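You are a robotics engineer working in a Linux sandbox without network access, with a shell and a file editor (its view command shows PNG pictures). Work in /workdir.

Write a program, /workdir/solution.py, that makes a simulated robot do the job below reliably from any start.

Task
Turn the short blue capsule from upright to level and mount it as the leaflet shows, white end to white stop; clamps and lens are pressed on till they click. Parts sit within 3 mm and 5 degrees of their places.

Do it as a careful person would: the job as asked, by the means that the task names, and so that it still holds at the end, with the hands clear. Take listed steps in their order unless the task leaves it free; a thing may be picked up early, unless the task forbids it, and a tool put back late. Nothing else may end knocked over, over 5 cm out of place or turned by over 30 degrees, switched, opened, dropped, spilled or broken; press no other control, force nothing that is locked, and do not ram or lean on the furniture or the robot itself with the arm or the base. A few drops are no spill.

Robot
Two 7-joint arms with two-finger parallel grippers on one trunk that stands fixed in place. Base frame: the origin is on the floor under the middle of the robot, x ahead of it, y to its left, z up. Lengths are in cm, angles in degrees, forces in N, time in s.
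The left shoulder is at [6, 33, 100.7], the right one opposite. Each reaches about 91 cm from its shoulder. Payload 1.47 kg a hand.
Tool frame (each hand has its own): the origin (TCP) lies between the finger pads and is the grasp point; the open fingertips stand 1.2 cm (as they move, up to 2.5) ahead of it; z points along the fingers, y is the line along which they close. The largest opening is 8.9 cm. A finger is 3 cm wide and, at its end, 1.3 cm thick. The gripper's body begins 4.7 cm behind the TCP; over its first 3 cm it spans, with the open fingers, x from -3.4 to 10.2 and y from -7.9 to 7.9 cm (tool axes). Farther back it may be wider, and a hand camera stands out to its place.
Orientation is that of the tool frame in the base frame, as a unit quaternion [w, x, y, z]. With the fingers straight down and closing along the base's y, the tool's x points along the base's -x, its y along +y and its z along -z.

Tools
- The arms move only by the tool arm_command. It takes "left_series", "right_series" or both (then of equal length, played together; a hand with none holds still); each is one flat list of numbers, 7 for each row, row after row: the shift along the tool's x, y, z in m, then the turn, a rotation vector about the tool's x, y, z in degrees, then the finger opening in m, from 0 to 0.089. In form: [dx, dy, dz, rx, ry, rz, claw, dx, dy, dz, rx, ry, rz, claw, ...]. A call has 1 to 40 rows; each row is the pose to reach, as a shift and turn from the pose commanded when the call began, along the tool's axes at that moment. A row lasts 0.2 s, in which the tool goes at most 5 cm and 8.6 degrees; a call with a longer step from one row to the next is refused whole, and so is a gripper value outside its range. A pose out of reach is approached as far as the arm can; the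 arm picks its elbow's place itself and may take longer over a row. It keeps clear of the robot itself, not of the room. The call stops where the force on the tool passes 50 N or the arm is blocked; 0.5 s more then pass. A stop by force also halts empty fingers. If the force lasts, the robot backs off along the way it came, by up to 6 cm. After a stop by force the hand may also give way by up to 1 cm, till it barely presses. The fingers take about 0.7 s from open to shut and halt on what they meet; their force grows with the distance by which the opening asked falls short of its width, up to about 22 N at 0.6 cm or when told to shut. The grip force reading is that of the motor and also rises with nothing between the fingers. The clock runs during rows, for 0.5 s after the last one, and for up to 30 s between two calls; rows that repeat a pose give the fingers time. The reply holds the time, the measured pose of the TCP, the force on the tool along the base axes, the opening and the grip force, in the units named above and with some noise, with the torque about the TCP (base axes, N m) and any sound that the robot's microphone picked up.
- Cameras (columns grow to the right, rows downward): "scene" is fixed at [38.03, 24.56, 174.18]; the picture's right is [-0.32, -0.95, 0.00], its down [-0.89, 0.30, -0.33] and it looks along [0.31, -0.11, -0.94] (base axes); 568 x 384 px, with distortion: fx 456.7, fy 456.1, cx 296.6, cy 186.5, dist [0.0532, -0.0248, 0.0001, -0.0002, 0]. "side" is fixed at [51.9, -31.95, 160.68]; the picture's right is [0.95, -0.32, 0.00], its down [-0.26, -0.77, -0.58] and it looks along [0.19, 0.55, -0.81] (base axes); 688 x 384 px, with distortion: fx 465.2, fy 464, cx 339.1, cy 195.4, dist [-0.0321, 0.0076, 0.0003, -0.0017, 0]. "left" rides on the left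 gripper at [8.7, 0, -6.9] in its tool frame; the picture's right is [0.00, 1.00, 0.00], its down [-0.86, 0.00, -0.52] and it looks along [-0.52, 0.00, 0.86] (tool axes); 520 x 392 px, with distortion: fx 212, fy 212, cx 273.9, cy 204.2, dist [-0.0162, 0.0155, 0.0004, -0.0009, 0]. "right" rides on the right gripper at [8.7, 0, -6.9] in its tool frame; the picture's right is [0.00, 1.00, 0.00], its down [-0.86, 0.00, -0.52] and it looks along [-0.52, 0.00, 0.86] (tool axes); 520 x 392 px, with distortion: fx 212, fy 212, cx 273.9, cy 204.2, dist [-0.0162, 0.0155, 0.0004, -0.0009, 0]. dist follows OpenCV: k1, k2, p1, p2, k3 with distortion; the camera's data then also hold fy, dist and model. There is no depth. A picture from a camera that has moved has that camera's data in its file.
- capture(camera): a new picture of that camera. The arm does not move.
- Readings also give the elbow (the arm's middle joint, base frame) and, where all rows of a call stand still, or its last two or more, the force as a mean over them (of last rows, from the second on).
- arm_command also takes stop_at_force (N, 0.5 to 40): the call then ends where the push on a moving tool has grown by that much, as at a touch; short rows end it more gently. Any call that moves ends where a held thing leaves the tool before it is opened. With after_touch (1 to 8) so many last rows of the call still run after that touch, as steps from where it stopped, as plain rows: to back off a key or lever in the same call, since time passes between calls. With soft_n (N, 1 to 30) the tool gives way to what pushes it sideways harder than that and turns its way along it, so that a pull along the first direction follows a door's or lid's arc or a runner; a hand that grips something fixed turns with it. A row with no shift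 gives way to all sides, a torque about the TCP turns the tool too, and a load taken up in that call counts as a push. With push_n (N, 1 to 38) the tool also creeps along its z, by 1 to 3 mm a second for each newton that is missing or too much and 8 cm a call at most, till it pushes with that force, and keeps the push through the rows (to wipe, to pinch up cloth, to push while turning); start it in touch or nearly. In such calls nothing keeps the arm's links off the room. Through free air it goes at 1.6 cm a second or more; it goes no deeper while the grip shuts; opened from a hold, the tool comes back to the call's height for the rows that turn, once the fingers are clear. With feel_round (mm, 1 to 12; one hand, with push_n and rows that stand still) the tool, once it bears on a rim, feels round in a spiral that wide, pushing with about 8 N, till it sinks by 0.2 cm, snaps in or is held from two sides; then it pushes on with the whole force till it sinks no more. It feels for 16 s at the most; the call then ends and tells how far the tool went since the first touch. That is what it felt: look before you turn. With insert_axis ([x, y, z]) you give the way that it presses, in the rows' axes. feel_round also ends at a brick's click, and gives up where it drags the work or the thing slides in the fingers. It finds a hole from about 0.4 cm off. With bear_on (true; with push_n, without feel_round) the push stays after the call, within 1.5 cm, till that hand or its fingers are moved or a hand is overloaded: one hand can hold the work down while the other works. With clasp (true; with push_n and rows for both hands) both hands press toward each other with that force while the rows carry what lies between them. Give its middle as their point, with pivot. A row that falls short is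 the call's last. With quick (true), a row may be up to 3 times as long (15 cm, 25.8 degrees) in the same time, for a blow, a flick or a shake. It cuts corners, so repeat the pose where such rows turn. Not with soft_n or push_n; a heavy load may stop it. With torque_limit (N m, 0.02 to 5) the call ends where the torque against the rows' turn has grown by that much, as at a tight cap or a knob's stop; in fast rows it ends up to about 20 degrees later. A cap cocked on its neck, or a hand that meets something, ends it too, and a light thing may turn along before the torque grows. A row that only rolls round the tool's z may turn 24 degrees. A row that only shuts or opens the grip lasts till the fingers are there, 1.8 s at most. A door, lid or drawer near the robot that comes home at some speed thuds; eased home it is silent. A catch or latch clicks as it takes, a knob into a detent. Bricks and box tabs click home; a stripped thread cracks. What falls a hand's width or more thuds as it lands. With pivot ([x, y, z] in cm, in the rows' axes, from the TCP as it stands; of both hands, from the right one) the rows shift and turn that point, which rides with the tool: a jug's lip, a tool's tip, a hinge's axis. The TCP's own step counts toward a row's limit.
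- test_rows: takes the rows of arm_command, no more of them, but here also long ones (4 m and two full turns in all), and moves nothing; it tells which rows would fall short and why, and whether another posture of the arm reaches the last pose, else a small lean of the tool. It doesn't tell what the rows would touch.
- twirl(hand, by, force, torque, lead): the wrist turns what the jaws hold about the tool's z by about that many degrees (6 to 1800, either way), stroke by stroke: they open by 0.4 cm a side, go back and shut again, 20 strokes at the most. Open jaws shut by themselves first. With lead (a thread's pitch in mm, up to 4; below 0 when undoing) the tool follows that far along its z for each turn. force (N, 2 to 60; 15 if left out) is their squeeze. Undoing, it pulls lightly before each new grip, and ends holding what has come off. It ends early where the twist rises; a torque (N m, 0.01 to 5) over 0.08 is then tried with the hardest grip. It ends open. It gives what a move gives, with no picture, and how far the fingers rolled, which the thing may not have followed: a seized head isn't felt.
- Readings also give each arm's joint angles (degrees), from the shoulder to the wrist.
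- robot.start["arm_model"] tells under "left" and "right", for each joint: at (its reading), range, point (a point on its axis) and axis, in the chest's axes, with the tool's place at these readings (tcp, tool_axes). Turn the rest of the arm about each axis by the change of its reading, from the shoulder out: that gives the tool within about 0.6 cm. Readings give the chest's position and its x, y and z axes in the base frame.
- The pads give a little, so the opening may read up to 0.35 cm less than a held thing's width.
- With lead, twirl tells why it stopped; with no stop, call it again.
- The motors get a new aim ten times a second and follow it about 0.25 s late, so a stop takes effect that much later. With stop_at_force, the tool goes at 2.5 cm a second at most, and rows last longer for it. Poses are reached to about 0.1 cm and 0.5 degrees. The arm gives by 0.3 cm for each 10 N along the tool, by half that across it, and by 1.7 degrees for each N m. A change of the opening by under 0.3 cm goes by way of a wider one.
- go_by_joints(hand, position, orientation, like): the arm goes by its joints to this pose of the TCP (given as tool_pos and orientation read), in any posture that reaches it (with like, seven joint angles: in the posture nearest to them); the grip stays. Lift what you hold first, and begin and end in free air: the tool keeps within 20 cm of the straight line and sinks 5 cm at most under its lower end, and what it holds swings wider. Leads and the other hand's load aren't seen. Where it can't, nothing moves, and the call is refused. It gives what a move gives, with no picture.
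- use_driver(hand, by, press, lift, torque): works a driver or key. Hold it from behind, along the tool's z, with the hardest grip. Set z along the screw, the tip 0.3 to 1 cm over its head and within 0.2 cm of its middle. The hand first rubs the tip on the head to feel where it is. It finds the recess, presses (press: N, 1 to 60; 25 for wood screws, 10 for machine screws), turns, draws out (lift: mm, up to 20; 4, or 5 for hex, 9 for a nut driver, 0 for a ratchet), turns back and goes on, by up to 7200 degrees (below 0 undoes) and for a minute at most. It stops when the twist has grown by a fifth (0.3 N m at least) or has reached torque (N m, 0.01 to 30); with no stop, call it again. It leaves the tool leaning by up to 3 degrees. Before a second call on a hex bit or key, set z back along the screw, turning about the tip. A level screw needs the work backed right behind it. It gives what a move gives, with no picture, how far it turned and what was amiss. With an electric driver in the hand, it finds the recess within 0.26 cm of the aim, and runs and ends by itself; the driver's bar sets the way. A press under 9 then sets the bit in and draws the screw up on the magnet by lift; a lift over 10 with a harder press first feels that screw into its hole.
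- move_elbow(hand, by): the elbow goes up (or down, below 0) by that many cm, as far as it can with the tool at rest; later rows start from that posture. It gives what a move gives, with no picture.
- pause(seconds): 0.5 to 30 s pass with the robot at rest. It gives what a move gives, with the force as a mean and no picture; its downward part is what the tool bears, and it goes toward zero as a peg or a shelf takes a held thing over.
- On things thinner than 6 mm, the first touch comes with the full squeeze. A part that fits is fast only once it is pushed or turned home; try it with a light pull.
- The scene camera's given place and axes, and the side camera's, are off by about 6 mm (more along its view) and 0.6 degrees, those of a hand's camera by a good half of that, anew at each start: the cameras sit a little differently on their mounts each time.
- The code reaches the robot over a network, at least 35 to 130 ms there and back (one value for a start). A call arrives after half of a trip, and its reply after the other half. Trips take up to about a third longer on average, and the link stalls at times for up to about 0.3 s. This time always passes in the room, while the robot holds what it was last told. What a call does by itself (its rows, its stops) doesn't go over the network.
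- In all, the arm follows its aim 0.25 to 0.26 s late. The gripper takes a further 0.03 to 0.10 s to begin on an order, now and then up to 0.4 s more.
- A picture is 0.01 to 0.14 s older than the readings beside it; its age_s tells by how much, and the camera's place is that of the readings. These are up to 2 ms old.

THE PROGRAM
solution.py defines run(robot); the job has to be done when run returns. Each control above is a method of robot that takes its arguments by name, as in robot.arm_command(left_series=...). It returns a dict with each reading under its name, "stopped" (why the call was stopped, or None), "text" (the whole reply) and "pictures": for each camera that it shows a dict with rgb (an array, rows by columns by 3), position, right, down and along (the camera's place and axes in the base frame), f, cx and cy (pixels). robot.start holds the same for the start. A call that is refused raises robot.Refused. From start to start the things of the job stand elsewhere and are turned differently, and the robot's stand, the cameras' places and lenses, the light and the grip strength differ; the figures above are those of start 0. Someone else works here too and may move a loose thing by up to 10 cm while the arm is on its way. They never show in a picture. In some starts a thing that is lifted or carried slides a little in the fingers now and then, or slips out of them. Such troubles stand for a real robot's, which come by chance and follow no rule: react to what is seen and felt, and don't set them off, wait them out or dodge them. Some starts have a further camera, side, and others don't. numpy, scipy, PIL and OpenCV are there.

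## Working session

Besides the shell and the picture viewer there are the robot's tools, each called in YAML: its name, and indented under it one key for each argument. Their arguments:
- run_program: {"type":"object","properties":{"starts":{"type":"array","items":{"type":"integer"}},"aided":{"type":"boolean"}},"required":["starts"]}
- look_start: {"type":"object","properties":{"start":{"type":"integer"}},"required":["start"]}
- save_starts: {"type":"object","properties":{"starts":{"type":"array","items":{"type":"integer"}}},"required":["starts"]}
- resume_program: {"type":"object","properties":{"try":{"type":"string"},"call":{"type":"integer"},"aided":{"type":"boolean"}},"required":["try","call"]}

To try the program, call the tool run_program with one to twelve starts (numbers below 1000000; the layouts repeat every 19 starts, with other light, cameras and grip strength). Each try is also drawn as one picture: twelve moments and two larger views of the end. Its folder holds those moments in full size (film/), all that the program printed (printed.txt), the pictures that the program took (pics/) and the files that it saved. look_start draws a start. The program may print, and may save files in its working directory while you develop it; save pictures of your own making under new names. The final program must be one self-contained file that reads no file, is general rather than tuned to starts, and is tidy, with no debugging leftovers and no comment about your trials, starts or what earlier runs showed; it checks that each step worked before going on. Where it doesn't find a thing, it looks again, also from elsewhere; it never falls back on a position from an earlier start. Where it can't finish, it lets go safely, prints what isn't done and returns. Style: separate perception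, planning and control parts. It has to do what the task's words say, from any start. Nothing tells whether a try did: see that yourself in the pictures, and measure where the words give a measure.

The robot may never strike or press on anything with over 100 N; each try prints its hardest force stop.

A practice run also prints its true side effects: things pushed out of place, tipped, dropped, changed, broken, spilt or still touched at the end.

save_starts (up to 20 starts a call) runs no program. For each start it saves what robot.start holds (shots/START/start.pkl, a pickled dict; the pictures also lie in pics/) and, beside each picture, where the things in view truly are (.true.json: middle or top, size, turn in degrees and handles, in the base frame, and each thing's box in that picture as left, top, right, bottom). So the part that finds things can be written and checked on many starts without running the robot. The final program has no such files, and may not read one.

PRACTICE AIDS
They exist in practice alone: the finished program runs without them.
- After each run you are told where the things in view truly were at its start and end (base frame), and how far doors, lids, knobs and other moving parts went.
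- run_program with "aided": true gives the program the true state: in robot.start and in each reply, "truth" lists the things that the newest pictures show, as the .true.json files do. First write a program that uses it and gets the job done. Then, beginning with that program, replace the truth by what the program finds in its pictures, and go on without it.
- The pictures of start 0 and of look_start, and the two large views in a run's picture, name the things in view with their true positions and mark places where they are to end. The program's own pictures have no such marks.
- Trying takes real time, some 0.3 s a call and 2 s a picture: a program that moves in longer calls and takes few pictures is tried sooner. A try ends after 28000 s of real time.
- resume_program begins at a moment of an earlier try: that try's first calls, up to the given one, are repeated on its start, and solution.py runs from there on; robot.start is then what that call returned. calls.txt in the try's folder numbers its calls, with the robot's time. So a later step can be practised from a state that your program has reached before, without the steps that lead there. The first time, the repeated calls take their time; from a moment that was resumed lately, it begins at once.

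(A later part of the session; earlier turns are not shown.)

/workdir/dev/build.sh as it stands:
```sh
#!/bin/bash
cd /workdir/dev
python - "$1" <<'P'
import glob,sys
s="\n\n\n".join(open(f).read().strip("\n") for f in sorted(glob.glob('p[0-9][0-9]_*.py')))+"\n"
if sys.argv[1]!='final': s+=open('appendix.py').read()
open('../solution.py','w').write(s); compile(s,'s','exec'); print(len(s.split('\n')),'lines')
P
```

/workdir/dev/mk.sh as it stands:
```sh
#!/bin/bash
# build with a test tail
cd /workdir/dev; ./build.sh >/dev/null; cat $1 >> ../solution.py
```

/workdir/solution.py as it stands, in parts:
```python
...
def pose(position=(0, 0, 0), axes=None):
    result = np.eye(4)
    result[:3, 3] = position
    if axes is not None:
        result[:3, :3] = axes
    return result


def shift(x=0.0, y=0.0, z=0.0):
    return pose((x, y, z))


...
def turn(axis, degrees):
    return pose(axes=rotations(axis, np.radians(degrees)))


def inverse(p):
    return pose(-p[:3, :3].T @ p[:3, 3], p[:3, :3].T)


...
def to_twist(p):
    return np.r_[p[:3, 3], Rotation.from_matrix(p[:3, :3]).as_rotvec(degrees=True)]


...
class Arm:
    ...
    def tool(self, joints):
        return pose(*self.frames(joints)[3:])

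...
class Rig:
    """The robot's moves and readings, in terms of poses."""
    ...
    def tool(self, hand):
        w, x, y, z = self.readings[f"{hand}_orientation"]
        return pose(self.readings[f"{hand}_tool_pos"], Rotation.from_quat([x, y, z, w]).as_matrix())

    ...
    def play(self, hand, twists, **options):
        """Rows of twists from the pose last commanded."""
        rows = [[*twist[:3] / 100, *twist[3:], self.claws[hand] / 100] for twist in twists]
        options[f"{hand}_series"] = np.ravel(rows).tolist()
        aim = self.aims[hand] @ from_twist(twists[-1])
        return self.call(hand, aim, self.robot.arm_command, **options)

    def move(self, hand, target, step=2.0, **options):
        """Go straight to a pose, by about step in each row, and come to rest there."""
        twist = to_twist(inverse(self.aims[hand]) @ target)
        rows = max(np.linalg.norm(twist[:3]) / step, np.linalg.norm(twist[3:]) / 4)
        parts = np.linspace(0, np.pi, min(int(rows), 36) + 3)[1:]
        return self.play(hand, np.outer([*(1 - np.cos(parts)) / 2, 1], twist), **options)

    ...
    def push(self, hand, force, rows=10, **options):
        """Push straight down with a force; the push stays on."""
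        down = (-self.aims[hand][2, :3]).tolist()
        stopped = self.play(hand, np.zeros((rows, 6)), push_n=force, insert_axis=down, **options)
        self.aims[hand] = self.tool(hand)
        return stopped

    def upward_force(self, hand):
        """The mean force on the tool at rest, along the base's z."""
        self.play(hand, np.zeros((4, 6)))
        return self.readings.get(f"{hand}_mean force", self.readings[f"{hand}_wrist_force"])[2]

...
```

```bash
cd /workdir; grep -v '#' runs/019_start2/printed.txt | cut -c1-200
```

```text
[[-0.16 -0.99 -0.01]
 [-0.99  0.16 -0.05]
 [ 0.05 -0.   -1.  ]]
RES 0.0 -0.5 [ 0.14 -0.55 -0.04] True [0.1, -0.4, 0.8] None ([63.2, 1.6, 82.3], 3) ([63.1, 2.1, 76.6], 0)
RES 0.0 -0.4 [-0.08 -0.48  0.04] True [0.3, 0.0, 0.7] None ([63.1, 1.7, 82.3], 3) ([63.1, 2.1, 76.6], 0)
RES 0.0 -0.3 [ 0.19 -0.29 -0.08] True [0.2, 0.2, 0.0] None ([63.3, 1.8, 82.3], 3) ([63.1, 2.1, 76.6], 0)
RES 0.0 -0.2 [-0.11 -0.11 -0.11] True [1.3, -0.3, 0.2] None ([63.0, 2.0, 82.2], 3) ([63.1, 2.1, 76.6], 0)
RES 0.0 -0.1 [ 0.09 -0.25 -0.07] False [0.1, 0.1, -0.8] None ([63.1, 2.0, 82.2], 3) ([63.1, 2.1, 76.6], 0)
RES 0.0 -0.0 [ 0.1  -0.14  0.  ] False [0.3, -0.7, -0.2] None ([63.2, 2.0, 82.2], 3) ([63.1, 2.1, 76.6], 0)
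RES 0.0 0.1 [-0.04 -0.08 -0.07] False [0.2, -0.5, -0.2] None ([63.1, 2.2, 82.2], 3) ([63.1, 2.1, 76.6], 0)
RES 0.0 0.2 [ 0.04  0.09 -0.31] False [1.0, 0.5, -0.2] None ([63.1, 2.2, 82.2], 3) ([63.1, 2.1, 76.6], 0)
RES 0.0 0.3 [-0.03  0.39 -0.14] True [0.5, 0.2, 0.3] None ([63.1, 2.6, 82.2], 3) ([63.1, 2.1, 76.6], 0)
RES 0.0 0.4 [-0.02  0.47 -0.13] False [-0.4, -0.3, 0.5] None ([63.2, 2.6, 82.2], 3) ([63.1, 2.1, 76.6], 0)
RES 0.0 0.5 [-0.01  0.52 -0.04] False [0.1, 0.3, 1.3] None ([63.1, 2.7, 82.2], 3) ([63.1, 2.1, 76.6], 0)
RES -0.5 0.0 [-0.49  0.03 -0.01] True [0.3, -0.2, 0.4] None ([62.6, 2.2, 82.2], 3) ([63.1, 2.1, 76.6], 0)
RES -0.4 0.0 [-0.3  -0.04 -0.13] True [-0.6, 0.0, 1.4] None ([62.7, 2.2, 82.2], 3) ([63.1, 2.1, 76.6], 0)
RES -0.3 0.0 [-0.37  0.1  -0.09] True [0.7, -0.8, -1.0] None ([62.7, 2.3, 82.2], 3) ([63.1, 2.1, 76.6], 0)
RES -0.2 0.0 [-0.1  -0.04 -0.15] False [0.7, 0.4, 2.6] None ([63.0, 2.1, 82.2], 3) ([63.1, 2.1, 76.6], 0)
RES -0.1 0.0 [-0.07 -0.09 -0.14] False [-0.1, 0.3, 0.5] None ([63.0, 2.1, 82.2], 3) ([63.1, 2.1, 76.6], 0)
RES -0.0 0.0 [ 0.09 -0.03 -0.17] False [-0.4, -0.2, 0.4] None ([63.1, 2.1, 82.2], 3) ([63.1, 2.1, 76.6], 0)
RES 0.1 0.0 [ 0.07 -0.03 -0.22] False [0.2, 0.1, 0.1] None ([63.2, 2.2, 82.1], 3) ([63.1, 2.1, 76.6], 0)
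RES 0.2 0.0 [ 0.19 -0.03 -0.1 ] False [0.3, -0.4, -0.4] None ([63.3, 2.1, 82.2], 3) ([63.1, 2.1, 76.6], 0)
RES 0.3 0.0 [ 0.34  0.02 -0.08] False [-0.1, 0.6, 0.8] None ([63.4, 2.1, 82.2], 3) ([63.1, 2.1, 76.6], 0)
RES 0.4 0.0 [ 0.42 -0.06 -0.16] False [0.1, -1.3, 1.9] None ([63.5, 2.1, 82.2], 3) ([63.1, 2.1, 76.6], 0)
RES 0.5 0.0 [ 0.53 -0.06 -0.06] False [0.4, -0.6, 0.3] None ([63.6, 2.1, 82.2], 3) ([63.1, 2.1, 76.6], 0)
RES 0.1 0.1 [ 0.04  0.03 -0.13] False [0.3, 0.7, -0.2] None ([63.2, 2.2, 82.2], 3) ([63.1, 2.1, 76.6], 0)
RES -0.1 0.1 [-0.02  0.01 -0.17] False [0.7, 0.0, 0.3] None ([63.0, 2.2, 82.1], 3) ([63.1, 2.1, 76.6], 0)
RES 0.1 -0.1 [ 0.1  -0.24 -0.23] False [-0.2, 0.2, 0.1] None ([63.2, 2.0, 82.1], 3) ([63.1, 2.1, 76.6], 0)
RES -0.1 -0.1 [-0.09 -0.21 -0.01] False [-0.2, 0.4, -0.4] None ([63.0, 2.0, 82.2], 3) ([63.1, 2.1, 76.6], 0)
RES 0.2 0.2 [ 0.28  0.13 -0.1 ] False [-0.6, -0.2, 0.5] None ([63.4, 2.3, 82.2], 3) ([63.1, 2.1, 76.6], 0)
RES -0.2 0.2 [-0.17  0.04 -0.14] False [0.0, 0.0, 1.9] None ([63.0, 2.3, 82.2], 3) ([63.1, 2.1, 76.6], 0)
RES 0.2 -0.2 [ 0.29 -0.29  0.  ] True [-0.2, 0.1, 0.1] None ([63.3, 1.9, 82.3], 3) ([63.1, 2.1, 76.6], 0)
RES -0.2 -0.2 [-0.19 -0.19 -0.09] True [0.6, 0.1, -0.2] None ([62.8, 1.9, 82.3], 3) ([63.1, 2.1, 76.6], 0)
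```

```bash
cd /workdir/dev; cat > x2.py <<'E'

def run(robot):
    rig=Rig(robot); h='left'; rig.claws[h]=0
    T0=rig.tool(h)
    def tr(n): 
        t=[t for t in rig.readings.get('truth',[]) if n in t['name']]
        return t and (t[0]['centre'],t[0]['tilt'])
    for dx,dy in [(x,y) for x in np.arange(-.3,.31,.1) for y in np.arange(-.3,.31,.1)]:
        P=pose((63.1+dx,2.2+dy,84.5),T0[:3,:3]); rig.move(h,P)
        st=rig.play(h,[to_twist(inverse(P)@shift(z=-z)@P) for z in (.2,.35,.5,.6,.7,.8,.9,.95,.95)],stop_at_force=2)
        p=rig.tool(h)[:3,3]; F=rig.readings[h+'_wrist_force']
        print('RES %.1f %.1f'%(dx,dy),*np.round(p-(63.1,2.2,84),2),int(bool(st)),F,rig.readings.get('heard'),tr('lens'),tr('bracket'))
        if rig.clicked: break
        rig.move(h,shift(z=84.5-p[2])@rig.aims[h])
E
./mk.sh x2.py; sed -i 's/^_wrap(Rig,.call.,_call)//' ../solution.py
```

```text
(no output)
```

resume_program:
  try: "018_start2"
  call: 148
  aided: true

```text
start 2: the program ran to its end; ended at 462 s after 147 calls; force stops 0; side effects: cm lens is still touched; picture: runs/020_start2/film.png
truly, at the start (base frame, cm): capsule bracket middle [63.2, 2.2, 76.6], turned 81.0 degrees; short blue capsule middle [61.8, -14.0, 82.5], turned -166.0 degrees; black strap clamp middle [62.7, 36.5, 77.5], turned -85.0 degrees; black strap clamp middle [56.4, 29.6, 77.5], turned -95.0 degrees; orange lens middle [60.6, 21.7, 75.1], turned -4.0 degrees
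truly, at the end (base frame, cm): capsule bracket middle [63.1, 2.1, 76.6], turned 81.0 degrees; short blue capsule middle [63.1, 2.2, 78.5], turned 81.0 degrees; black strap clamp middle [62.4, -2.4, 78.4], turned -99.0 degrees; black strap clamp middle [63.9, 6.7, 78.4], turned 80.0 degrees; orange lens middle [63.6, 2.6, 82.9], turned 18.0 degrees; leaflet middle [84.9, 14.2, 87.3], turned -91.0 degrees
, 3) ([63.1, 2.1, 76.6], 0)
RES 0.0 0.0 -0.09 0.15 -0.6 1 [0.6, -1.3, -0.1] None ([63.0, 2.3, 81.7], 3) ([63.1, 2.1, 76.6], 0)
RES 0.0 0.1 0.07 0.17 -0.36 0 [0.4, -0.3, -0.1] None ([63.2, 2.3, 81.9], 3) ([63.1, 2.1, 76.6], 0)
RES 0.0 0.2 0.05 0.1 -0.44 0 [-0.1, -0.4, 0.5] None ([63.2, 2.3, 81.9], 3) ([63.1, 2.1, 76.6], 0)
RES 0.0 0.3 0.05 0.37 -0.11 1 [-0.4, -0.4, 0.3] None ([63.1, 2.5, 82.2], 3) ([63.1, 2.1, 76.6], 0)
RES 0.1 -0.3 -0.05 -0.32 -0.05 1 [0.0, 0.4, 0.9] None ([63.2, 1.9, 82.3], 2) ([63.1, 2.1, 76.6], 0)
RES 0.1 -0.2 0.28 -0.23 -0.08 1 [-0.1, -0.2, 0.4] None ([63.4, 2.0, 82.3], 2) ([63.1, 2.1, 76.6], 0)
RES 0.1 -0.1 0.11 -0.12 -0.16 1 [0.3, -0.6, 0.4] None ([63.2, 2.0, 82.3], 2) ([63.1, 2.1, 76.6], 0)
RES 0.1 0.0 -0.03 0.06 -0.39 0 [-0.7, 0.2, 1.3] None ([63.1, 2.2, 81.9], 3) ([63.1, 2.1, 76.6], 0)
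RES 0.1 0.1 0.01 0.16 -0.48 0 [0.3, 0.3, -0.5] None ([63.1, 2.3, 82.0], 3) ([63.1, 2.1, 76.6], 0)
RES 0.1 0.2 -0.09 0.21 -0.28 0 [0.6, -1.5, 1.4] None ([63.1, 2.4, 82.0], 3) ([63.1, 2.1, 76.6], 0)
RES 0.1 0.3 0.02 0.34 -0.11 1 [-0.1, 0.1, 0.2] None ([63.1, 2.5, 82.2], 3) ([63.1, 2.1, 76.6], 0)
RES 0.2 -0.3 0.06 -0.36 -0.09 1 [-0.2, 0.0, 0.8] None ([63.3, 1.8, 82.3], 3) ([63.1, 2.1, 76.6], 0)
RES 0.2 -0.2 0.51 -0.11 0.04 1 [-0.5, -0.5, 0.6] None ([63.5, 2.0, 82.3], 3) ([63.1, 2.1, 76.6], 0)
RES 0.2 -0.1 0.0 -0.11 -0.08 1 [1.4, 0.2, 1.1] None ([63.1, 2.0, 82.3], 3) ([63.1, 2.1, 76.6], 0)
RES 0.2 0.0 0.35 -0.01 -0.09 1 [-0.8, 0.0, 0.6] None ([63.3, 2.1, 82.2], 2) ([63.1, 2.1, 76.6], 0)
RES 0.2 0.1 0.13 0.11 -0.31 0 [-1.0, 0.2, -0.8] None ([63.2, 2.2, 81.9], 2) ([63.1, 2.1, 76.6], 0)
RES 0.2 0.2 -0.02 0.01 -0.35 0 [-0.3, 0.1, 0.1] None ([63.2, 2.3, 81.9], 2) ([63.1, 2.1, 76.6], 0)
RES 0.2 0.3 0.01 0.18 -0.18 1 [-0.3, -0.5, 0.7] None ([63.1, 2.3, 82.0], 2) ([63.1, 2.1, 76.6], 0)
RES 0.3 -0.3 0.51 -0.09 0.0 1 [1.0, 0.4, 1.2] None ([63.6, 2.0, 82.3], 3) ([63.1, 2.1, 76.6], 0)
RES 0.3 -0.2 0.24 -0.35 -0.12 1 [0.6, 0.4, 0.5] None ([63.2, 1.8, 82.3], 2) ([63.1, 2.1, 76.6], 0)
RES 0.3 -0.1 0.22 0.0 -0.13 1 [-0.2, -0.1, 0.3] None ([63.3, 2.1, 82.2], 2) ([63.1, 2.1, 76.6], 0)
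RES 0.3 0.0 0.23 -0.01 -0.04 1 [-0.3, -0.3, 0.3] None ([63.3, 2.1, 82.2], 2) ([63.1, 2.1, 76.6], 0)
RES 0.3 0.1 0.35 0.06 -0.11 1 [0.7, -0.2, -0.3] None ([63.5, 2.2, 82.2], 3) ([63.1, 2.1, 76.6], 0)
RES 0.3 0.2 0.2 0.17 -0.14 1 [-0.7, 0.0, 1.4] None ([63.4, 2.4, 82.2], 3) ([63.1, 2.1, 76.6], 0)
RES 0.3 0.3 0.4 0.34 -0.16 1 [-0.4, 0.2, 0.5] None ([63.6, 2.5, 82.2], 3) ([63.1, 2.1, 76.6], 0)
```

```bash
cd /workdir; cat runs/020_start2/printed.txt | cut -c1-200
```

```text
RES -0.3 -0.3 -0.31 -0.39 -0.02 1 [0.4, 0.3, 0.5] None ([62.8, 1.7, 82.3], 3) ([63.1, 2.1, 76.6], 0)
RES -0.3 -0.2 -0.25 -0.27 -0.16 1 [0.4, 0.8, -0.5] None ([62.9, 2.0, 82.2], 3) ([63.1, 2.1, 76.6], 0)
RES -0.3 -0.1 -0.15 -0.08 -0.04 1 [-0.3, -0.4, 0.3] None ([62.9, 2.1, 82.2], 3) ([63.1, 2.1, 76.6], 0)
RES -0.3 0.0 -0.43 0.02 -0.11 1 [-0.4, -0.5, 0.3] None ([62.7, 2.2, 82.2], 3) ([63.1, 2.1, 76.6], 0)
RES -0.3 0.1 -0.23 0.21 -0.04 1 [0.9, 0.1, 1.0] None ([62.9, 2.3, 82.2], 3) ([63.1, 2.1, 76.6], 0)
RES -0.3 0.2 -0.32 0.11 -0.05 1 [-0.4, 0.1, 0.7] None ([62.9, 2.3, 82.2], 3) ([63.1, 2.1, 76.6], 0)
RES -0.3 0.3 -0.22 0.3 -0.09 1 [-0.5, -0.2, 0.6] None ([62.8, 2.4, 82.2], 3) ([63.1, 2.1, 76.6], 0)
RES -0.2 -0.3 -0.27 -0.23 -0.03 1 [-0.5, 0.3, 0.0] None ([62.8, 1.9, 82.2], 2) ([63.1, 2.1, 76.6], 0)
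RES -0.2 -0.2 -0.17 -0.09 -0.18 1 [-0.6, 0.4, 1.2] None ([62.9, 2.0, 82.2], 2) ([63.1, 2.1, 76.6], 0)
RES -0.2 -0.1 -0.25 -0.27 -0.08 1 [-0.1, -0.2, 0.3] None ([62.9, 2.0, 82.3], 3) ([63.1, 2.1, 76.6], 0)
RES -0.2 0.0 -0.2 0.13 -0.15 1 [1.2, 0.1, 0.5] None ([63.0, 2.2, 82.2], 3) ([63.1, 2.1, 76.6], 0)
RES -0.2 0.1 -0.26 -0.12 -0.32 0 [0.8, -0.5, -0.1] None ([62.9, 2.1, 82.0], 2) ([63.1, 2.1, 76.6], 0)
RES -0.2 0.2 -0.16 0.1 -0.06 1 [-0.9, 0.1, 1.0] None ([62.9, 2.2, 82.2], 2) ([63.1, 2.1, 76.6], 0)
RES -0.2 0.3 -0.33 0.13 -0.14 1 [-0.4, -0.4, 0.6] None ([62.9, 2.5, 82.2], 2) ([63.1, 2.1, 76.6], 0)
RES -0.1 -0.3 -0.05 -0.12 -0.5 0 [-0.2, 0.9, -0.5] None ([63.0, 2.0, 81.9], 2) ([63.1, 2.1, 76.6], 0)
RES -0.1 -0.2 0.08 -0.09 -0.25 0 [-0.1, 0.6, -0.4] None ([63.1, 2.1, 82.0], 2) ([63.1, 2.1, 76.6], 0)
RES -0.1 -0.1 0.02 0.0 -0.44 0 [0.3, 0.6, -1.1] None ([63.1, 2.1, 81.9], 2) ([63.1, 2.1, 76.6], 0)
RES -0.1 0.0 0.09 0.11 -0.44 0 [-0.5, -0.4, -0.4] None ([63.1, 2.3, 81.9], 2) ([63.1, 2.1, 76.6], 0)
RES -0.1 0.1 0.0 0.28 -0.51 0 [0.1, -0.1, -0.4] None ([63.0, 2.3, 81.9], 2) ([63.1, 2.1, 76.6], 0)
RES -0.1 0.2 -0.06 0.26 -0.02 1 [-0.3, -0.2, 0.5] None ([63.1, 2.5, 82.2], 2) ([63.1, 2.1, 76.6], 0)
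RES -0.1 0.3 -0.1 0.19 -0.17 1 [-0.4, -0.2, 0.7] None ([63.0, 2.5, 82.2], 2) ([63.1, 2.1, 76.6], 0)
RES 0.0 -0.3 0.07 -0.29 -0.04 1 [-0.6, -1.0, -0.1] None ([63.2, 1.9, 82.3], 2) ([63.1, 2.1, 76.6], 0)
RES 0.0 -0.2 0.03 -0.08 -0.51 0 [-0.1, -0.3, -0.2] None ([63.1, 2.2, 81.8], 3) ([63.1, 2.1, 76.6], 0)
RES 0.0 -0.1 -0.1 0.11 -0.62 0 [1.4, 0.4, -1.2] None ([63.0, 2.3, 81.7], 3) ([63.1, 2.1, 76.6], 0)
RES 0.0 0.0 -0.09 0.15 -0.6 1 [0.6, -1.3, -0.1] None ([63.0, 2.3, 81.7], 3) ([63.1, 2.1, 76.6], 0)
RES 0.0 0.1 0.07 0.17 -0.36 0 [0.4, -0.3, -0.1] None ([63.2, 2.3, 81.9], 3) ([63.1, 2.1, 76.6], 0)
RES 0.0 0.2 0.05 0.1 -0.44 0 [-0.1, -0.4, 0.5] None ([63.2, 2.3, 81.9], 3) ([63.1, 2.1, 76.6], 0)
RES 0.0 0.3 0.05 0.37 -0.11 1 [-0.4, -0.4, 0.3] None ([63.1, 2.5, 82.2], 3) ([63.1, 2.1, 76.6], 0)
RES 0.1 -0.3 -0.05 -0.32 -0.05 1 [0.0, 0.4, 0.9] None ([63.2, 1.9, 82.3], 2) ([63.1, 2.1, 76.6], 0)
RES 0.1 -0.2 0.28 -0.23 -0.08 1 [-0.1, -0.2, 0.4] None ([63.4, 2.0, 82.3], 2) ([63.1, 2.1, 76.6], 0)
RES 0.1 -0.1 0.11 -0.12 -0.16 1 [0.3, -0.6, 0.4] None ([63.2, 2.0, 82.3], 2) ([63.1, 2.1, 76.6], 0)
RES 0.1 0.0 -0.03 0.06 -0.39 0 [-0.7, 0.2, 1.3] None ([63.1, 2.2, 81.9], 3) ([63.1, 2.1, 76.6], 0)
RES 0.1 0.1 0.01 0.16 -0.48 0 [0.3, 0.3, -0.5] None ([63.1, 2.3, 82.0], 3) ([63.1, 2.1, 76.6], 0)
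RES 0.1 0.2 -0.09 0.21 -0.28 0 [0.6, -1.5, 1.4] None ([63.1, 2.4, 82.0], 3) ([63.1, 2.1, 76.6], 0)
RES 0.1 0.3 0.02 0.34 -0.11 1 [-0.1, 0.1, 0.2] None ([63.1, 2.5, 82.2], 3) ([63.1, 2.1, 76.6], 0)
RES 0.2 -0.3 0.06 -0.36 -0.09 1 [-0.2, 0.0, 0.8] None ([63.3, 1.8, 82.3], 3) ([63.1, 2.1, 76.6], 0)
RES 0.2 -0.2 0.51 -0.11 0.04 1 [-0.5, -0.5, 0.6] None ([63.5, 2.0, 82.3], 3) ([63.1, 2.1, 76.6], 0)
RES 0.2 -0.1 0.0 -0.11 -0.08 1 [1.4, 0.2, 1.1] None ([63.1, 2.0, 82.3], 3) ([63.1, 2.1, 76.6], 0)
RES 0.2 0.0 0.35 -0.01 -0.09 1 [-0.8, 0.0, 0.6] None ([63.3, 2.1, 82.2], 2) ([63.1, 2.1, 76.6], 0)
RES 0.2 0.1 0.13 0.11 -0.31 0 [-1.0, 0.2, -0.8] None ([63.2, 2.2, 81.9], 2) ([63.1, 2.1, 76.6], 0)
RES 0.2 0.2 -0.02 0.01 -0.35 0 [-0.3, 0.1, 0.1] None ([63.2, 2.3, 81.9], 2) ([63.1, 2.1, 76.6], 0)
RES 0.2 0.3 0.01 0.18 -0.18 1 [-0.3, -0.5, 0.7] None ([63.1, 2.3, 82.0], 2) ([63.1, 2.1, 76.6], 0)
RES 0.3 -0.3 0.51 -0.09 0.0 1 [1.0, 0.4, 1.2] None ([63.6, 2.0, 82.3], 3) ([63.1, 2.1, 76.6], 0)
RES 0.3 -0.2 0.24 -0.35 -0.12 1 [0.6, 0.4, 0.5] None ([63.2, 1.8, 82.3], 2) ([63.1, 2.1, 76.6], 0)
RES 0.3 -0.1 0.22 0.0 -0.13 1 [-0.2, -0.1, 0.3] None ([63.3, 2.1, 82.2], 2) ([63.1, 2.1, 76.6], 0)
RES 0.3 0.0 0.23 -0.01 -0.04 1 [-0.3, -0.3, 0.3] None ([63.3, 2.1, 82.2], 2) ([63.1, 2.1, 76.6], 0)
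RES 0.3 0.1 0.35 0.06 -0.11 1 [0.7, -0.2, -0.3] None ([63.5, 2.2, 82.2], 3) ([63.1, 2.1, 76.6], 0)
RES 0.3 0.2 0.2 0.17 -0.14 1 [-0.7, 0.0, 1.4] None ([63.4, 2.4, 82.2], 3) ([63.1, 2.1, 76.6], 0)
RES 0.3 0.3 0.4 0.34 -0.16 1 [-0.4, 0.2, 0.5] None ([63.6, 2.5, 82.2], 3) ([63.1, 2.1, 76.6], 0)
```

```bash
cd /workdir/dev; cat > x2.py <<'E'

def run(robot):
    rig=Rig(robot); h='left'; rig.claws[h]=0
    T0=rig.tool(h); B=turn('z',128)[:3,:3]
    def tr(n): 
        t=[t for t in rig.readings.get('truth',[]) if n in t['name']]
        return t and (t[0]['centre'],t[0]['tilt'],t[0]['yaw'])
    tare=np.array(robot.arm_command(left_series=[0]*28)[h+'_mean force']); print(tare)
    for dx,dy in [(d,0) for d in (-.2,-.1,0,.1,.2,.3,.4,.5,.6)]+[(.15,d) for d in (-.5,-.4,-.3,-.2,-.1,0,.1,.2,.3,.4,.5)]:
        P=pose(np.array((71.2,9.4,82.3))+B@(dx,dy,0),T0[:3,:3]); rig.move(h,P)
        st=rig.move(h,shift(z=-4.2)@P,0.35,stop_at_force=4)
        p=rig.tool(h)[:3,3]; F=rig.readings[h+'_wrist_force']
        print('RES %.1f %.1f'%(dx,dy),np.round(B.T@(p-(71.2,9.4,78.78)),2),int(bool(st)),tr('blue'),tr('bracket'))
        if p[2]>79.3:
            rig.push(h,4,5); rig.upward_force(h); print('     push4',np.round(B.T@(rig.tool(h)[:3,3]-(71.2,9.4,78.78)),2),B.T@(rig.readings[h+'_mean force']-tare),B.T@rig.readings[h+'_wrist_torque'],tr('blue'))
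        rig.move(h,shift(z=82.3-p[2])@rig.aims[h])
E
./mk.sh x2.py; sed -i 's/^_wrap(Rig,.call.,_call)//;s/^_wrap(Rig,.upward.*//' ../solution.py
```

```text
(no output)
```

resume_program:
  try: "018_start0"
  call: 48
  aided: true

```text
start 0: the program ran to its end; ended at 232 s after 93 calls; force stops 0; side effects: cm capsule is still touched; picture: runs/021_start0/film.png
truly, at the start (base frame, cm): capsule bracket middle [71.2, 9.4, 76.6], turned 128.0 degrees; short blue capsule middle [60.4, -7.0, 82.5], turned -173.0 degrees; black strap clamp middle [66.9, 38.8, 77.5], turned -77.0 degrees; black strap clamp middle [63.8, 25.6, 77.5], turned -88.0 degrees; orange lens middle [68.0, 46.0, 75.1], turned -35.0 degrees
truly, at the end (base frame, cm): capsule bracket middle [70.9, 9.6, 76.6], turned 128.0 degrees; short blue capsule middle [70.7, 9.0, 81.6], turned 127.0 degrees; black strap clamp middle [66.9, 38.8, 77.5], turned -77.0 degrees; black strap clamp middle [63.8, 25.6, 77.5], turned -88.0 degrees; orange lens middle [68.0, 46.0, 75.1], turned -35.0 degrees; leaflet middle [100.3, 9.1, 87.3], turned -86.0 degrees
76.6], 0, 128.0)
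RES 0.5 0.0 [ 0.4  -0.01  2.45] 1 ([71.0, 9.7, 80.9], 0, 128.0) ([71.1, 9.5, 76.6], 0, 128.0)
     push4 [ 0.38 -0.02  2.4 ] [-2.98  0.17  3.54] [-0.01 -0.21  0.02] ([71.0, 9.7, 80.8], 0, 128.0)
RES 0.6 0.0 [0.47 0.21 0.85] 1 ([70.8, 9.6, 79.4], 0, 128.0) ([71.0, 9.6, 76.6], 0, 128.0)
     push4 [ 0.52 -0.02  0.06] [-0.39 -0.35  0.36] [0.02 0.05 0.  ] ([70.9, 9.7, 78.5], 0, 128.0)
RES 0.1 -0.5 [ 0.21 -0.42  2.29] 1 ([71.5, 9.7, 80.9], 0, 128.0) ([70.9, 9.6, 76.6], 0, 128.0)
     push4 [ 0.15 -0.51  2.23] [3.63 0.94 3.2 ] [ 0.03  0.23 -0.08] ([71.5, 9.8, 80.7], 1, 128.0)
RES 0.1 -0.4 [ 0.22 -0.16  2.41] 1 ([71.3, 9.7, 80.8], 0, 128.0) ([70.9, 9.6, 76.6], 0, 128.0)
     push4 [ 0.29 -0.43  2.21] [3.5  0.26 3.37] [-0.01  0.28 -0.01] ([71.4, 9.8, 80.7], 0, 128.0)
RES 0.1 -0.3 [ 0.07 -0.26  2.5 ] 1 ([71.4, 9.5, 81.0], 0, 128.0) ([70.9, 9.6, 76.6], 0, 128.0)
     push4 [ 0.24 -0.23  2.3 ] [ 3.17 -0.04  3.18] [ 0.02  0.25 -0.01] ([71.3, 9.6, 80.8], 0, 128.0)
RES 0.1 -0.2 [ 0.1  -0.26  2.46] 1 ([71.5, 9.5, 81.0], 1, 128.0) ([70.9, 9.6, 76.6], 0, 128.0)
     push4 [ 0.18 -0.28  2.18] [4.01 0.26 3.38] [ 0.02  0.22 -0.06] ([71.4, 9.6, 80.8], 1, 128.0)
RES 0.1 -0.1 [ 0.04 -0.03  2.49] 1 ([71.3, 9.5, 81.0], 0, 128.0) ([70.9, 9.6, 76.6], 0, 128.0)
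     push4 [ 0.04 -0.14  2.33] [3.52 0.25 3.32] [ 0.01  0.24 -0.04] ([71.3, 9.5, 80.9], 1, 128.0)
RES 0.1 0.0 [ 0.13 -0.2   2.13] 1 ([71.3, 9.6, 80.7], 2, 128.0) ([70.9, 9.6, 76.6], 0, 128.0)
     push4 [ 0.15 -0.3   2.04] [4.15 0.52 3.38] [ 0.03  0.23 -0.02] ([71.4, 9.7, 80.6], 2, 127.0)
RES 0.1 0.1 [0.13 0.14 2.18] 1 ([71.1, 9.3, 80.8], 2, 128.0) ([70.9, 9.6, 76.6], 0, 128.0)
     push4 [0.31 0.14 1.94] [3.85 1.17 3.24] [ 0.01  0.21 -0.08] ([71.0, 9.4, 80.6], 2, 128.0)
RES 0.1 0.2 [-0.12  0.08  2.45] 1 ([71.2, 9.2, 81.0], 1, 128.0) ([70.9, 9.6, 76.6], 0, 128.0)
     push4 [-0.09  0.26  2.38] [3.35 0.94 3.11] [-0.    0.26 -0.08] ([71.1, 9.3, 80.8], 2, 128.0)
RES 0.1 0.3 [0.1  0.56 2.26] 1 ([70.8, 9.1, 80.7], 2, 128.0) ([70.9, 9.6, 76.6], 0, 128.0)
     push4 [0.18 0.46 2.12] [3.19 0.81 3.01] [ 0.    0.25 -0.07] ([70.8, 9.2, 80.6], 2, 128.0)
RES 0.1 0.4 [0.07 0.19 2.17] 1 ([71.1, 9.3, 80.7], 2, 128.0) ([70.9, 9.6, 76.6], 0, 128.0)
     push4 [0.22 0.04 1.85] [ 2.98 -0.51  2.84] [-0.02  0.2   0.01] ([71.0, 9.4, 80.5], 3, 128.0)
RES 0.1 0.5 [0.2  0.62 2.32] 1 ([70.7, 9.0, 80.7], 2, 127.0) ([70.9, 9.6, 76.6], 0, 128.0)
     push4 [0.04 0.51 2.19] [3.95 0.69 3.76] [-0.04  0.23 -0.07] ([70.7, 9.1, 80.6], 2, 127.0)
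```

```bash
cd /workdir; cat runs/021_start0/printed.txt | cut -c1-200
```

```text
[-0.16 -0.15 -1.26]
RES -0.2 0.0 [-0.19 -0.03  2.5 ] 1 ([71.4, 9.2, 80.9], 0, 128.0) ([71.2, 9.4, 76.6], 0, 128.0)
     push4 [-0.16 -0.18  2.25] [4.04 0.62 3.46] [ 0.03  0.24 -0.08] ([71.5, 9.3, 80.8], 1, 128.0)
RES -0.1 0.0 [-0.08  0.13  2.39] 1 ([71.3, 9.2, 80.9], 1, 128.0) ([71.2, 9.4, 76.6], 0, 128.0)
     push4 [-0.13  0.03  2.25] [4.85 0.79 4.17] [-0.03  0.29 -0.07] ([71.3, 9.2, 80.8], 0, 128.0)
RES 0.0 0.0 [ 0.1  -0.02  2.06] 1 ([71.2, 9.3, 80.6], 1, 128.0) ([71.2, 9.4, 76.6], 0, 128.0)
     push4 [ 0.07 -0.01  2.01] [4.09 0.65 3.23] [ 0.03  0.27 -0.08] ([71.3, 9.3, 80.5], 1, 128.0)
RES 0.1 0.0 [ 0.17  0.02 -0.07] 1 ([71.1, 9.4, 78.5], 0, 128.0) ([71.2, 9.4, 76.6], 0, 128.0)
RES 0.2 0.0 [0.24 0.04 0.02] 1 ([71.1, 9.5, 78.6], 0, 128.0) ([71.2, 9.4, 76.6], 0, 128.0)
RES 0.3 0.0 [ 0.24 -0.01  0.06] 1 ([71.1, 9.5, 78.5], 0, 128.0) ([71.1, 9.4, 76.6], 0, 128.0)
RES 0.4 0.0 [0.31 0.12 0.18] 1 ([71.0, 9.5, 78.8], 0, 128.0) ([71.1, 9.5, 76.6], 0, 128.0)
RES 0.5 0.0 [ 0.4  -0.01  2.45] 1 ([71.0, 9.7, 80.9], 0, 128.0) ([71.1, 9.5, 76.6], 0, 128.0)
     push4 [ 0.38 -0.02  2.4 ] [-2.98  0.17  3.54] [-0.01 -0.21  0.02] ([71.0, 9.7, 80.8], 0, 128.0)
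RES 0.6 0.0 [0.47 0.21 0.85] 1 ([70.8, 9.6, 79.4], 0, 128.0) ([71.0, 9.6, 76.6], 0, 128.0)
     push4 [ 0.52 -0.02  0.06] [-0.39 -0.35  0.36] [0.02 0.05 0.  ] ([70.9, 9.7, 78.5], 0, 128.0)
RES 0.1 -0.5 [ 0.21 -0.42  2.29] 1 ([71.5, 9.7, 80.9], 0, 128.0) ([70.9, 9.6, 76.6], 0, 128.0)
     push4 [ 0.15 -0.51  2.23] [3.63 0.94 3.2 ] [ 0.03  0.23 -0.08] ([71.5, 9.8, 80.7], 1, 128.0)
RES 0.1 -0.4 [ 0.22 -0.16  2.41] 1 ([71.3, 9.7, 80.8], 0, 128.0) ([70.9, 9.6, 76.6], 0, 128.0)
     push4 [ 0.29 -0.43  2.21] [3.5  0.26 3.37] [-0.01  0.28 -0.01] ([71.4, 9.8, 80.7], 0, 128.0)
RES 0.1 -0.3 [ 0.07 -0.26  2.5 ] 1 ([71.4, 9.5, 81.0], 0, 128.0) ([70.9, 9.6, 76.6], 0, 128.0)
     push4 [ 0.24 -0.23  2.3 ] [ 3.17 -0.04  3.18] [ 0.02  0.25 -0.01] ([71.3, 9.6, 80.8], 0, 128.0)
RES 0.1 -0.2 [ 0.1  -0.26  2.46] 1 ([71.5, 9.5, 81.0], 1, 128.0) ([70.9, 9.6, 76.6], 0, 128.0)
     push4 [ 0.18 -0.28  2.18] [4.01 0.26 3.38] [ 0.02  0.22 -0.06] ([71.4, 9.6, 80.8], 1, 128.0)
RES 0.1 -0.1 [ 0.04 -0.03  2.49] 1 ([71.3, 9.5, 81.0], 0, 128.0) ([70.9, 9.6, 76.6], 0, 128.0)
     push4 [ 0.04 -0.14  2.33] [3.52 0.25 3.32] [ 0.01  0.24 -0.04] ([71.3, 9.5, 80.9], 1, 128.0)
RES 0.1 0.0 [ 0.13 -0.2   2.13] 1 ([71.3, 9.6, 80.7], 2, 128.0) ([70.9, 9.6, 76.6], 0, 128.0)
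     push4 [ 0.15 -0.3   2.04] [4.15 0.52 3.38] [ 0.03  0.23 -0.02] ([71.4, 9.7, 80.6], 2, 127.0)
RES 0.1 0.1 [0.13 0.14 2.18] 1 ([71.1, 9.3, 80.8], 2, 128.0) ([70.9, 9.6, 76.6], 0, 128.0)
     push4 [0.31 0.14 1.94] [3.85 1.17 3.24] [ 0.01  0.21 -0.08] ([71.0, 9.4, 80.6], 2, 128.0)
RES 0.1 0.2 [-0.12  0.08  2.45] 1 ([71.2, 9.2, 81.0], 1, 128.0) ([70.9, 9.6, 76.6], 0, 128.0)
     push4 [-0.09  0.26  2.38] [3.35 0.94 3.11] [-0.    0.26 -0.08] ([71.1, 9.3, 80.8], 2, 128.0)
RES 0.1 0.3 [0.1  0.56 2.26] 1 ([70.8, 9.1, 80.7], 2, 128.0) ([70.9, 9.6, 76.6], 0, 128.0)
     push4 [0.18 0.46 2.12] [3.19 0.81 3.01] [ 0.    0.25 -0.07] ([70.8, 9.2, 80.6], 2, 128.0)
RES 0.1 0.4 [0.07 0.19 2.17] 1 ([71.1, 9.3, 80.7], 2, 128.0) ([70.9, 9.6, 76.6], 0, 128.0)
     push4 [0.22 0.04 1.85] [ 2.98 -0.51  2.84] [-0.02  0.2   0.01] ([71.0, 9.4, 80.5], 3, 128.0)
RES 0.1 0.5 [0.2  0.62 2.32] 1 ([70.7, 9.0, 80.7], 2, 127.0) ([70.9, 9.6, 76.6], 0, 128.0)
     push4 [0.04 0.51 2.19] [3.95 0.69 3.76] [-0.04  0.23 -0.07] ([70.7, 9.1, 80.6], 2, 127.0)
```

```bash
cd /workdir; grep -B8 -A3 'LOWER = 1.07' runs/018_start1/printed.txt | cut -c1-170
```

```text
   #79 t=142.9 r rows3  at [ 64.89 -10.3   88.1 ] e[0.01 0.11 0.1 ] F[1.0, 0.4, -0.3] w2.81   
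  look 17 right 0.0s 
    grip clamp d [ 0.    0.    0.    0.04 -0.   -0.02] 0.91 ERR [ 0.07  0.13 -0.1  -0.07 -0.22  0.37] tilt0 0.1s
    refine bracket [ 69.34 -12.26  74.  ] d [-0.   -0.16  0.    0.01] 0.74 ERR [-0.02 -0.05  0.    0.    0.   -0.46] tilt0
   #81 t=144.8 r rows3  at [ 64.95 -10.24  88.06] e[0.   0.03 0.05] F[-0.1, 0.8, -0.9] w2.81   
   #82 t=146.2 r rows4  at [ 65.04 -10.24  88.01] e[0.09 0.03 0.  ] F[0.2, -0.2, 0.0] w2.81   
    fz 0.0
   #83 t=149.0 r rows17 {'stop_at_force': 4} at [ 65.04 -10.26  84.78] e[0.09 0.01 1.87] F[-0.6, -0.1, 0.2] w2.81  stopped in row 11 (right hand): the force on the tool c
   LOWER = 1.0741369283485227
   #84 t=150.4 r rows4  at [ 65.05 -10.26  84.8 ] e[0.01 0.   0.02] F[-0.7, -0.7, -0.5] w2.81   
    fz -0.36
   SEAT = False
```

```bash
cd /workdir/dev; cat > x2.py <<'E'

def run(robot):
    rig=Rig(robot); h='right'; rig.claws[h]=0
    T0=rig.tool(h); B=turn('z',156)[:3,:3]; C=np.array((64.9,-10.25,83.65))
    def tr(n): 
        t=sorted([t for t in rig.readings.get('truth',[]) if n in t['name']],key=lambda t:np.linalg.norm(t['centre']-C))
        return t and (t[0]['centre'],t[0]['tilt'],t[0]['yaw'])
    tare=np.array(robot.arm_command(right_series=[0]*28)[h+'_mean force']); print(tare)
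    for dx,dy in [(d,0) for d in (0,-.1,.1,-.2,.2,-.3,.3,-.4,.4,-.5,.5,-.7,.7)]+[(0,d) for d in (-.1,.1,-.2,.2,-.3,.3,-.4,.4,-.5,.5,.7,-.7)]:
        P=pose(C+B@(dx,dy,4.3),T0[:3,:3]); rig.move(h,P)
        st=rig.move(h,shift(z=-3.65)@P,0.35,stop_at_force=3)
        p=rig.tool(h)[:3,3]; F=rig.readings[h+'_wrist_force']
        print('RES %.1f %.1f'%(dx,dy),np.round(B.T@(p-C),2),int(bool(st)),tr('clamp'),tr('bracket'),rig.readings.get('heard'))
        if rig.clicked: break
        if p[2]>C[2]+1.3:
            rig.push(h,3,5); rig.upward_force(h); print('     push',np.round(B.T@(rig.tool(h)[:3,3]-C),2),B.T@(rig.readings[h+'_mean force']-tare),tr('clamp'))
        if rig.clicked: break
        rig.move(h,shift(z=C[2]+4.3-p[2])@rig.aims[h])
E
./mk.sh x2.py; sed -i 's/^_wrap(Rig,.call.,_call)//;s/^_wrap(Rig,.upward.*//' ../solution.py
```

```text
(no output)
```

resume_program:
  try: "018_start1"
  call: 81
  aided: true

```text
start 1: the program ran to its end; ended at 317 s after 108 calls; force stops 0; side effects: cm strap1 is still touched; picture: runs/022_start1/film.png
truly, at the start (base frame, cm): capsule bracket middle [69.3, -12.3, 76.6], turned 156.0 degrees; short blue capsule middle [71.8, -38.5, 82.5], turned 174.0 degrees; black strap clamp middle [64.6, 20.5, 77.5], turned -126.0 degrees; black strap clamp middle [64.8, 5.7, 77.5], turned -111.0 degrees; orange lens middle [75.3, 18.4, 75.1], turned 23.0 degrees
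truly, at the end (base frame, cm): capsule bracket middle [69.2, -12.2, 76.6], turned 155.0 degrees; short blue capsule middle [69.2, -12.1, 78.5], turned 155.0 degrees; black strap clamp middle [64.6, 20.5, 77.5], turned -126.0 degrees; black strap clamp middle [65.3, -9.8, 82.5], turned 155.0 degrees; orange lens middle [75.3, 18.4, 75.1], turned 23.0 degrees; leaflet middle [102.1, -11.9, 87.3], turned -78.0 degrees
e
     push [-0.49 -0.05  1.47] [0.92 1.24 3.66] ([65.7, -10.6, 80.0], 1, 156.0)
RES 0.5 0.0 [ 0.55 -0.01  1.48] 1 ([64.7, -10.1, 80.1], 0, 156.0) ([69.2, -12.2, 76.6], 0, 155.0) None
     push [0.34 0.01 1.2 ] [-2.39  0.33  2.93] ([64.9, -10.2, 79.8], 1, 156.0)
RES -0.7 0.0 [-0.84  0.01  1.58] 1 ([65.9, -10.6, 80.0], 1, 156.0) ([69.2, -12.2, 76.6], 0, 155.0) None
     push [-0.87 -0.01  1.57] [0.92 3.08 2.81] ([65.9, -10.6, 80.0], 1, 156.0)
RES 0.7 0.0 [0.73 0.06 1.57] 1 ([64.5, -10.0, 80.0], 1, 156.0) ([69.2, -12.2, 76.6], 0, 155.0) None
     push [0.71 0.03 1.56] [0.79 0.73 3.61] ([64.5, -10.0, 80.0], 1, 156.0)
RES 0.0 -0.1 [ 0.07 -0.05  1.27] 1 ([65.1, -10.3, 79.9], 0, 156.0) ([69.2, -12.2, 76.6], 0, 155.0) None
RES 0.0 0.1 [ 0.09 -0.13  1.28] 1 ([65.2, -10.3, 79.9], 1, 156.0) ([69.2, -12.2, 76.6], 0, 155.0) None
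RES 0.0 -0.2 [-0.04 -0.13  1.5 ] 1 ([65.3, -10.3, 80.0], 1, 155.0) ([69.2, -12.2, 76.6], 0, 155.0) None
     push [-0.06 -0.15  1.5 ] [1.37 1.33 3.29] ([65.3, -10.3, 80.0], 1, 155.0)
RES 0.0 0.2 [-0.09  0.22  3.49] 1 ([65.2, -10.7, 82.0], 1, 156.0) ([69.2, -12.2, 76.6], 0, 155.0) None
     push [-0.21  0.22  3.14] [ 0.6  -1.65  1.23] ([65.2, -10.6, 81.8], 0, 156.0)
RES 0.0 -0.3 [ 0.15 -0.19  1.07] 1 ([65.1, -10.2, 79.6], 1, 156.0) ([69.2, -12.2, 76.6], 0, 155.0) None
RES 0.0 0.3 [-0.14  0.14  2.98] 1 ([65.2, -10.5, 81.6], 1, 156.0) ([69.2, -12.2, 76.6], 0, 155.0) None
     push [-0.09  0.18  2.94] [-0.12 -2.56  2.57] ([65.2, -10.5, 81.5], 1, 156.0)
RES 0.0 -0.4 [ 0.23 -0.13  1.22] 1 ([65.1, -10.2, 79.7], 1, 156.0) ([69.2, -12.2, 76.6], 0, 155.0) None
RES 0.0 0.4 [-0.19  0.35  3.47] 1 ([65.2, -10.8, 81.9], 1, 156.0) ([69.2, -12.2, 76.6], 0, 155.0) None
     push [-0.12  0.21  3.04] [ 0.07 -2.69  2.5 ] ([65.2, -10.6, 81.6], 1, 156.0)
RES 0.0 -0.5 [-0.1  -0.3   2.98] 1 ([65.3, -10.2, 81.6], 1, 155.0) ([69.2, -12.2, 76.6], 0, 155.0) None
     push [-0.02 -0.21  2.85] [-0.03  2.07  2.65] ([65.3, -10.2, 81.4], 2, 155.0)
RES 0.0 0.5 [0.15 0.43 3.33] 1 ([64.9, -10.7, 81.9], 1, 155.0) ([69.2, -12.2, 76.6], 0, 155.0) None
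     push [0.12 0.38 3.31] [0.35 0.82 2.97] ([65.0, -10.6, 81.9], 1, 155.0)
RES 0.0 0.7 [-0.21  0.59  3.42] 1 ([65.0, -10.9, 82.0], 1, 155.0) ([69.2, -12.2, 76.6], 0, 155.0) None
     push [-0.17  0.42  3.44] [0.69 0.31 3.79] ([65.1, -10.9, 81.9], 0, 155.0)
RES 0.0 -0.7 [ 0.08 -0.42  3.43] 1 ([65.3, -9.9, 81.9], 1, 155.0) ([69.2, -12.2, 76.6], 0, 155.0) None
     push [ 0.02 -0.65  3.29] [0.69 0.4  3.13] ([65.3, -9.8, 81.9], 1, 155.0)
```

```bash
cd /workdir; head -24 runs/022_start1/printed.txt | cut -c1-170
```

```text
[ 0.33  0.05 -0.32]
RES 0.0 0.0 [-0.05  0.08  0.56] 0 ([65.1, -10.5, 79.1], 0, 156.0) ([69.2, -12.3, 76.6], 0, 156.0) None
RES -0.1 0.0 [-0.11  0.16  1.28] 1 ([65.2, -10.5, 79.7], 1, 156.0) ([69.2, -12.3, 76.6], 0, 156.0) None
RES 0.1 0.0 [ 0.   -0.08  1.11] 1 ([65.0, -10.4, 79.5], 0, 156.0) ([69.2, -12.3, 76.6], 0, 156.0) None
RES -0.2 0.0 [-0.14 -0.02  1.47] 1 ([65.2, -10.4, 79.9], 1, 156.0) ([69.2, -12.2, 76.6], 0, 155.0) None
     push [-0.07 -0.05  0.94] [ 2.3  -1.26  1.91] ([65.1, -10.4, 79.5], 1, 156.0)
RES 0.2 0.0 [0.1  0.08 0.84] 0 ([65.0, -10.3, 79.3], 1, 155.0) ([69.2, -12.3, 76.6], 0, 155.0) None
RES -0.3 0.0 [-0.28  0.11  1.51] 1 ([65.3, -10.5, 80.0], 0, 155.0) ([69.2, -12.2, 76.6], 0, 155.0) None
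     push [-0.3   0.06  1.51] [0.88 0.94 3.5 ] ([65.4, -10.4, 80.0], 0, 155.0)
RES 0.3 0.0 [ 0.35 -0.06  1.16] 1 ([64.9, -10.2, 79.7], 1, 156.0) ([69.2, -12.2, 76.6], 0, 155.0) None
RES -0.4 0.0 [-0.37  0.03  1.52] 1 ([65.4, -10.5, 80.0], 0, 156.0) ([69.2, -12.2, 76.6], 0, 155.0) None
     push [-0.39  0.01  1.51] [0.46 0.4  3.02] ([65.4, -10.5, 80.0], 0, 156.0)
RES 0.4 0.0 [0.67 0.02 1.57] 1 ([64.6, -10.2, 80.0], 0, 155.0) ([69.2, -12.2, 76.6], 0, 155.0) None
     push [0.64 0.   1.56] [0.69 0.76 3.62] ([64.6, -10.1, 80.0], 0, 155.0)
RES -0.5 0.0 [-0.48 -0.05  1.48] 1 ([65.7, -10.6, 80.0], 1, 156.0) ([69.2, -12.2, 76.6], 0, 155.0) None
     push [-0.49 -0.05  1.47] [0.92 1.24 3.66] ([65.7, -10.6, 80.0], 1, 156.0)
RES 0.5 0.0 [ 0.55 -0.01  1.48] 1 ([64.7, -10.1, 80.1], 0, 156.0) ([69.2, -12.2, 76.6], 0, 155.0) None
     push [0.34 0.01 1.2 ] [-2.39  0.33  2.93] ([64.9, -10.2, 79.8], 1, 156.0)
RES -0.7 0.0 [-0.84  0.01  1.58] 1 ([65.9, -10.6, 80.0], 1, 156.0) ([69.2, -12.2, 76.6], 0, 155.0) None
     push [-0.87 -0.01  1.57] [0.92 3.08 2.81] ([65.9, -10.6, 80.0], 1, 156.0)
RES 0.7 0.0 [0.73 0.06 1.57] 1 ([64.5, -10.0, 80.0], 1, 156.0) ([69.2, -12.2, 76.6], 0, 155.0) None
     push [0.71 0.03 1.56] [0.79 0.73 3.61] ([64.5, -10.0, 80.0], 1, 156.0)
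RES 0.0 -0.1 [ 0.07 -0.05  1.27] 1 ([65.1, -10.3, 79.9], 0, 156.0) ([69.2, -12.2, 76.6], 0, 155.0) None
RES 0.0 0.1 [ 0.09 -0.13  1.28] 1 ([65.2, -10.3, 79.9], 1, 156.0) ([69.2, -12.2, 76.6], 0, 155.0) None
```

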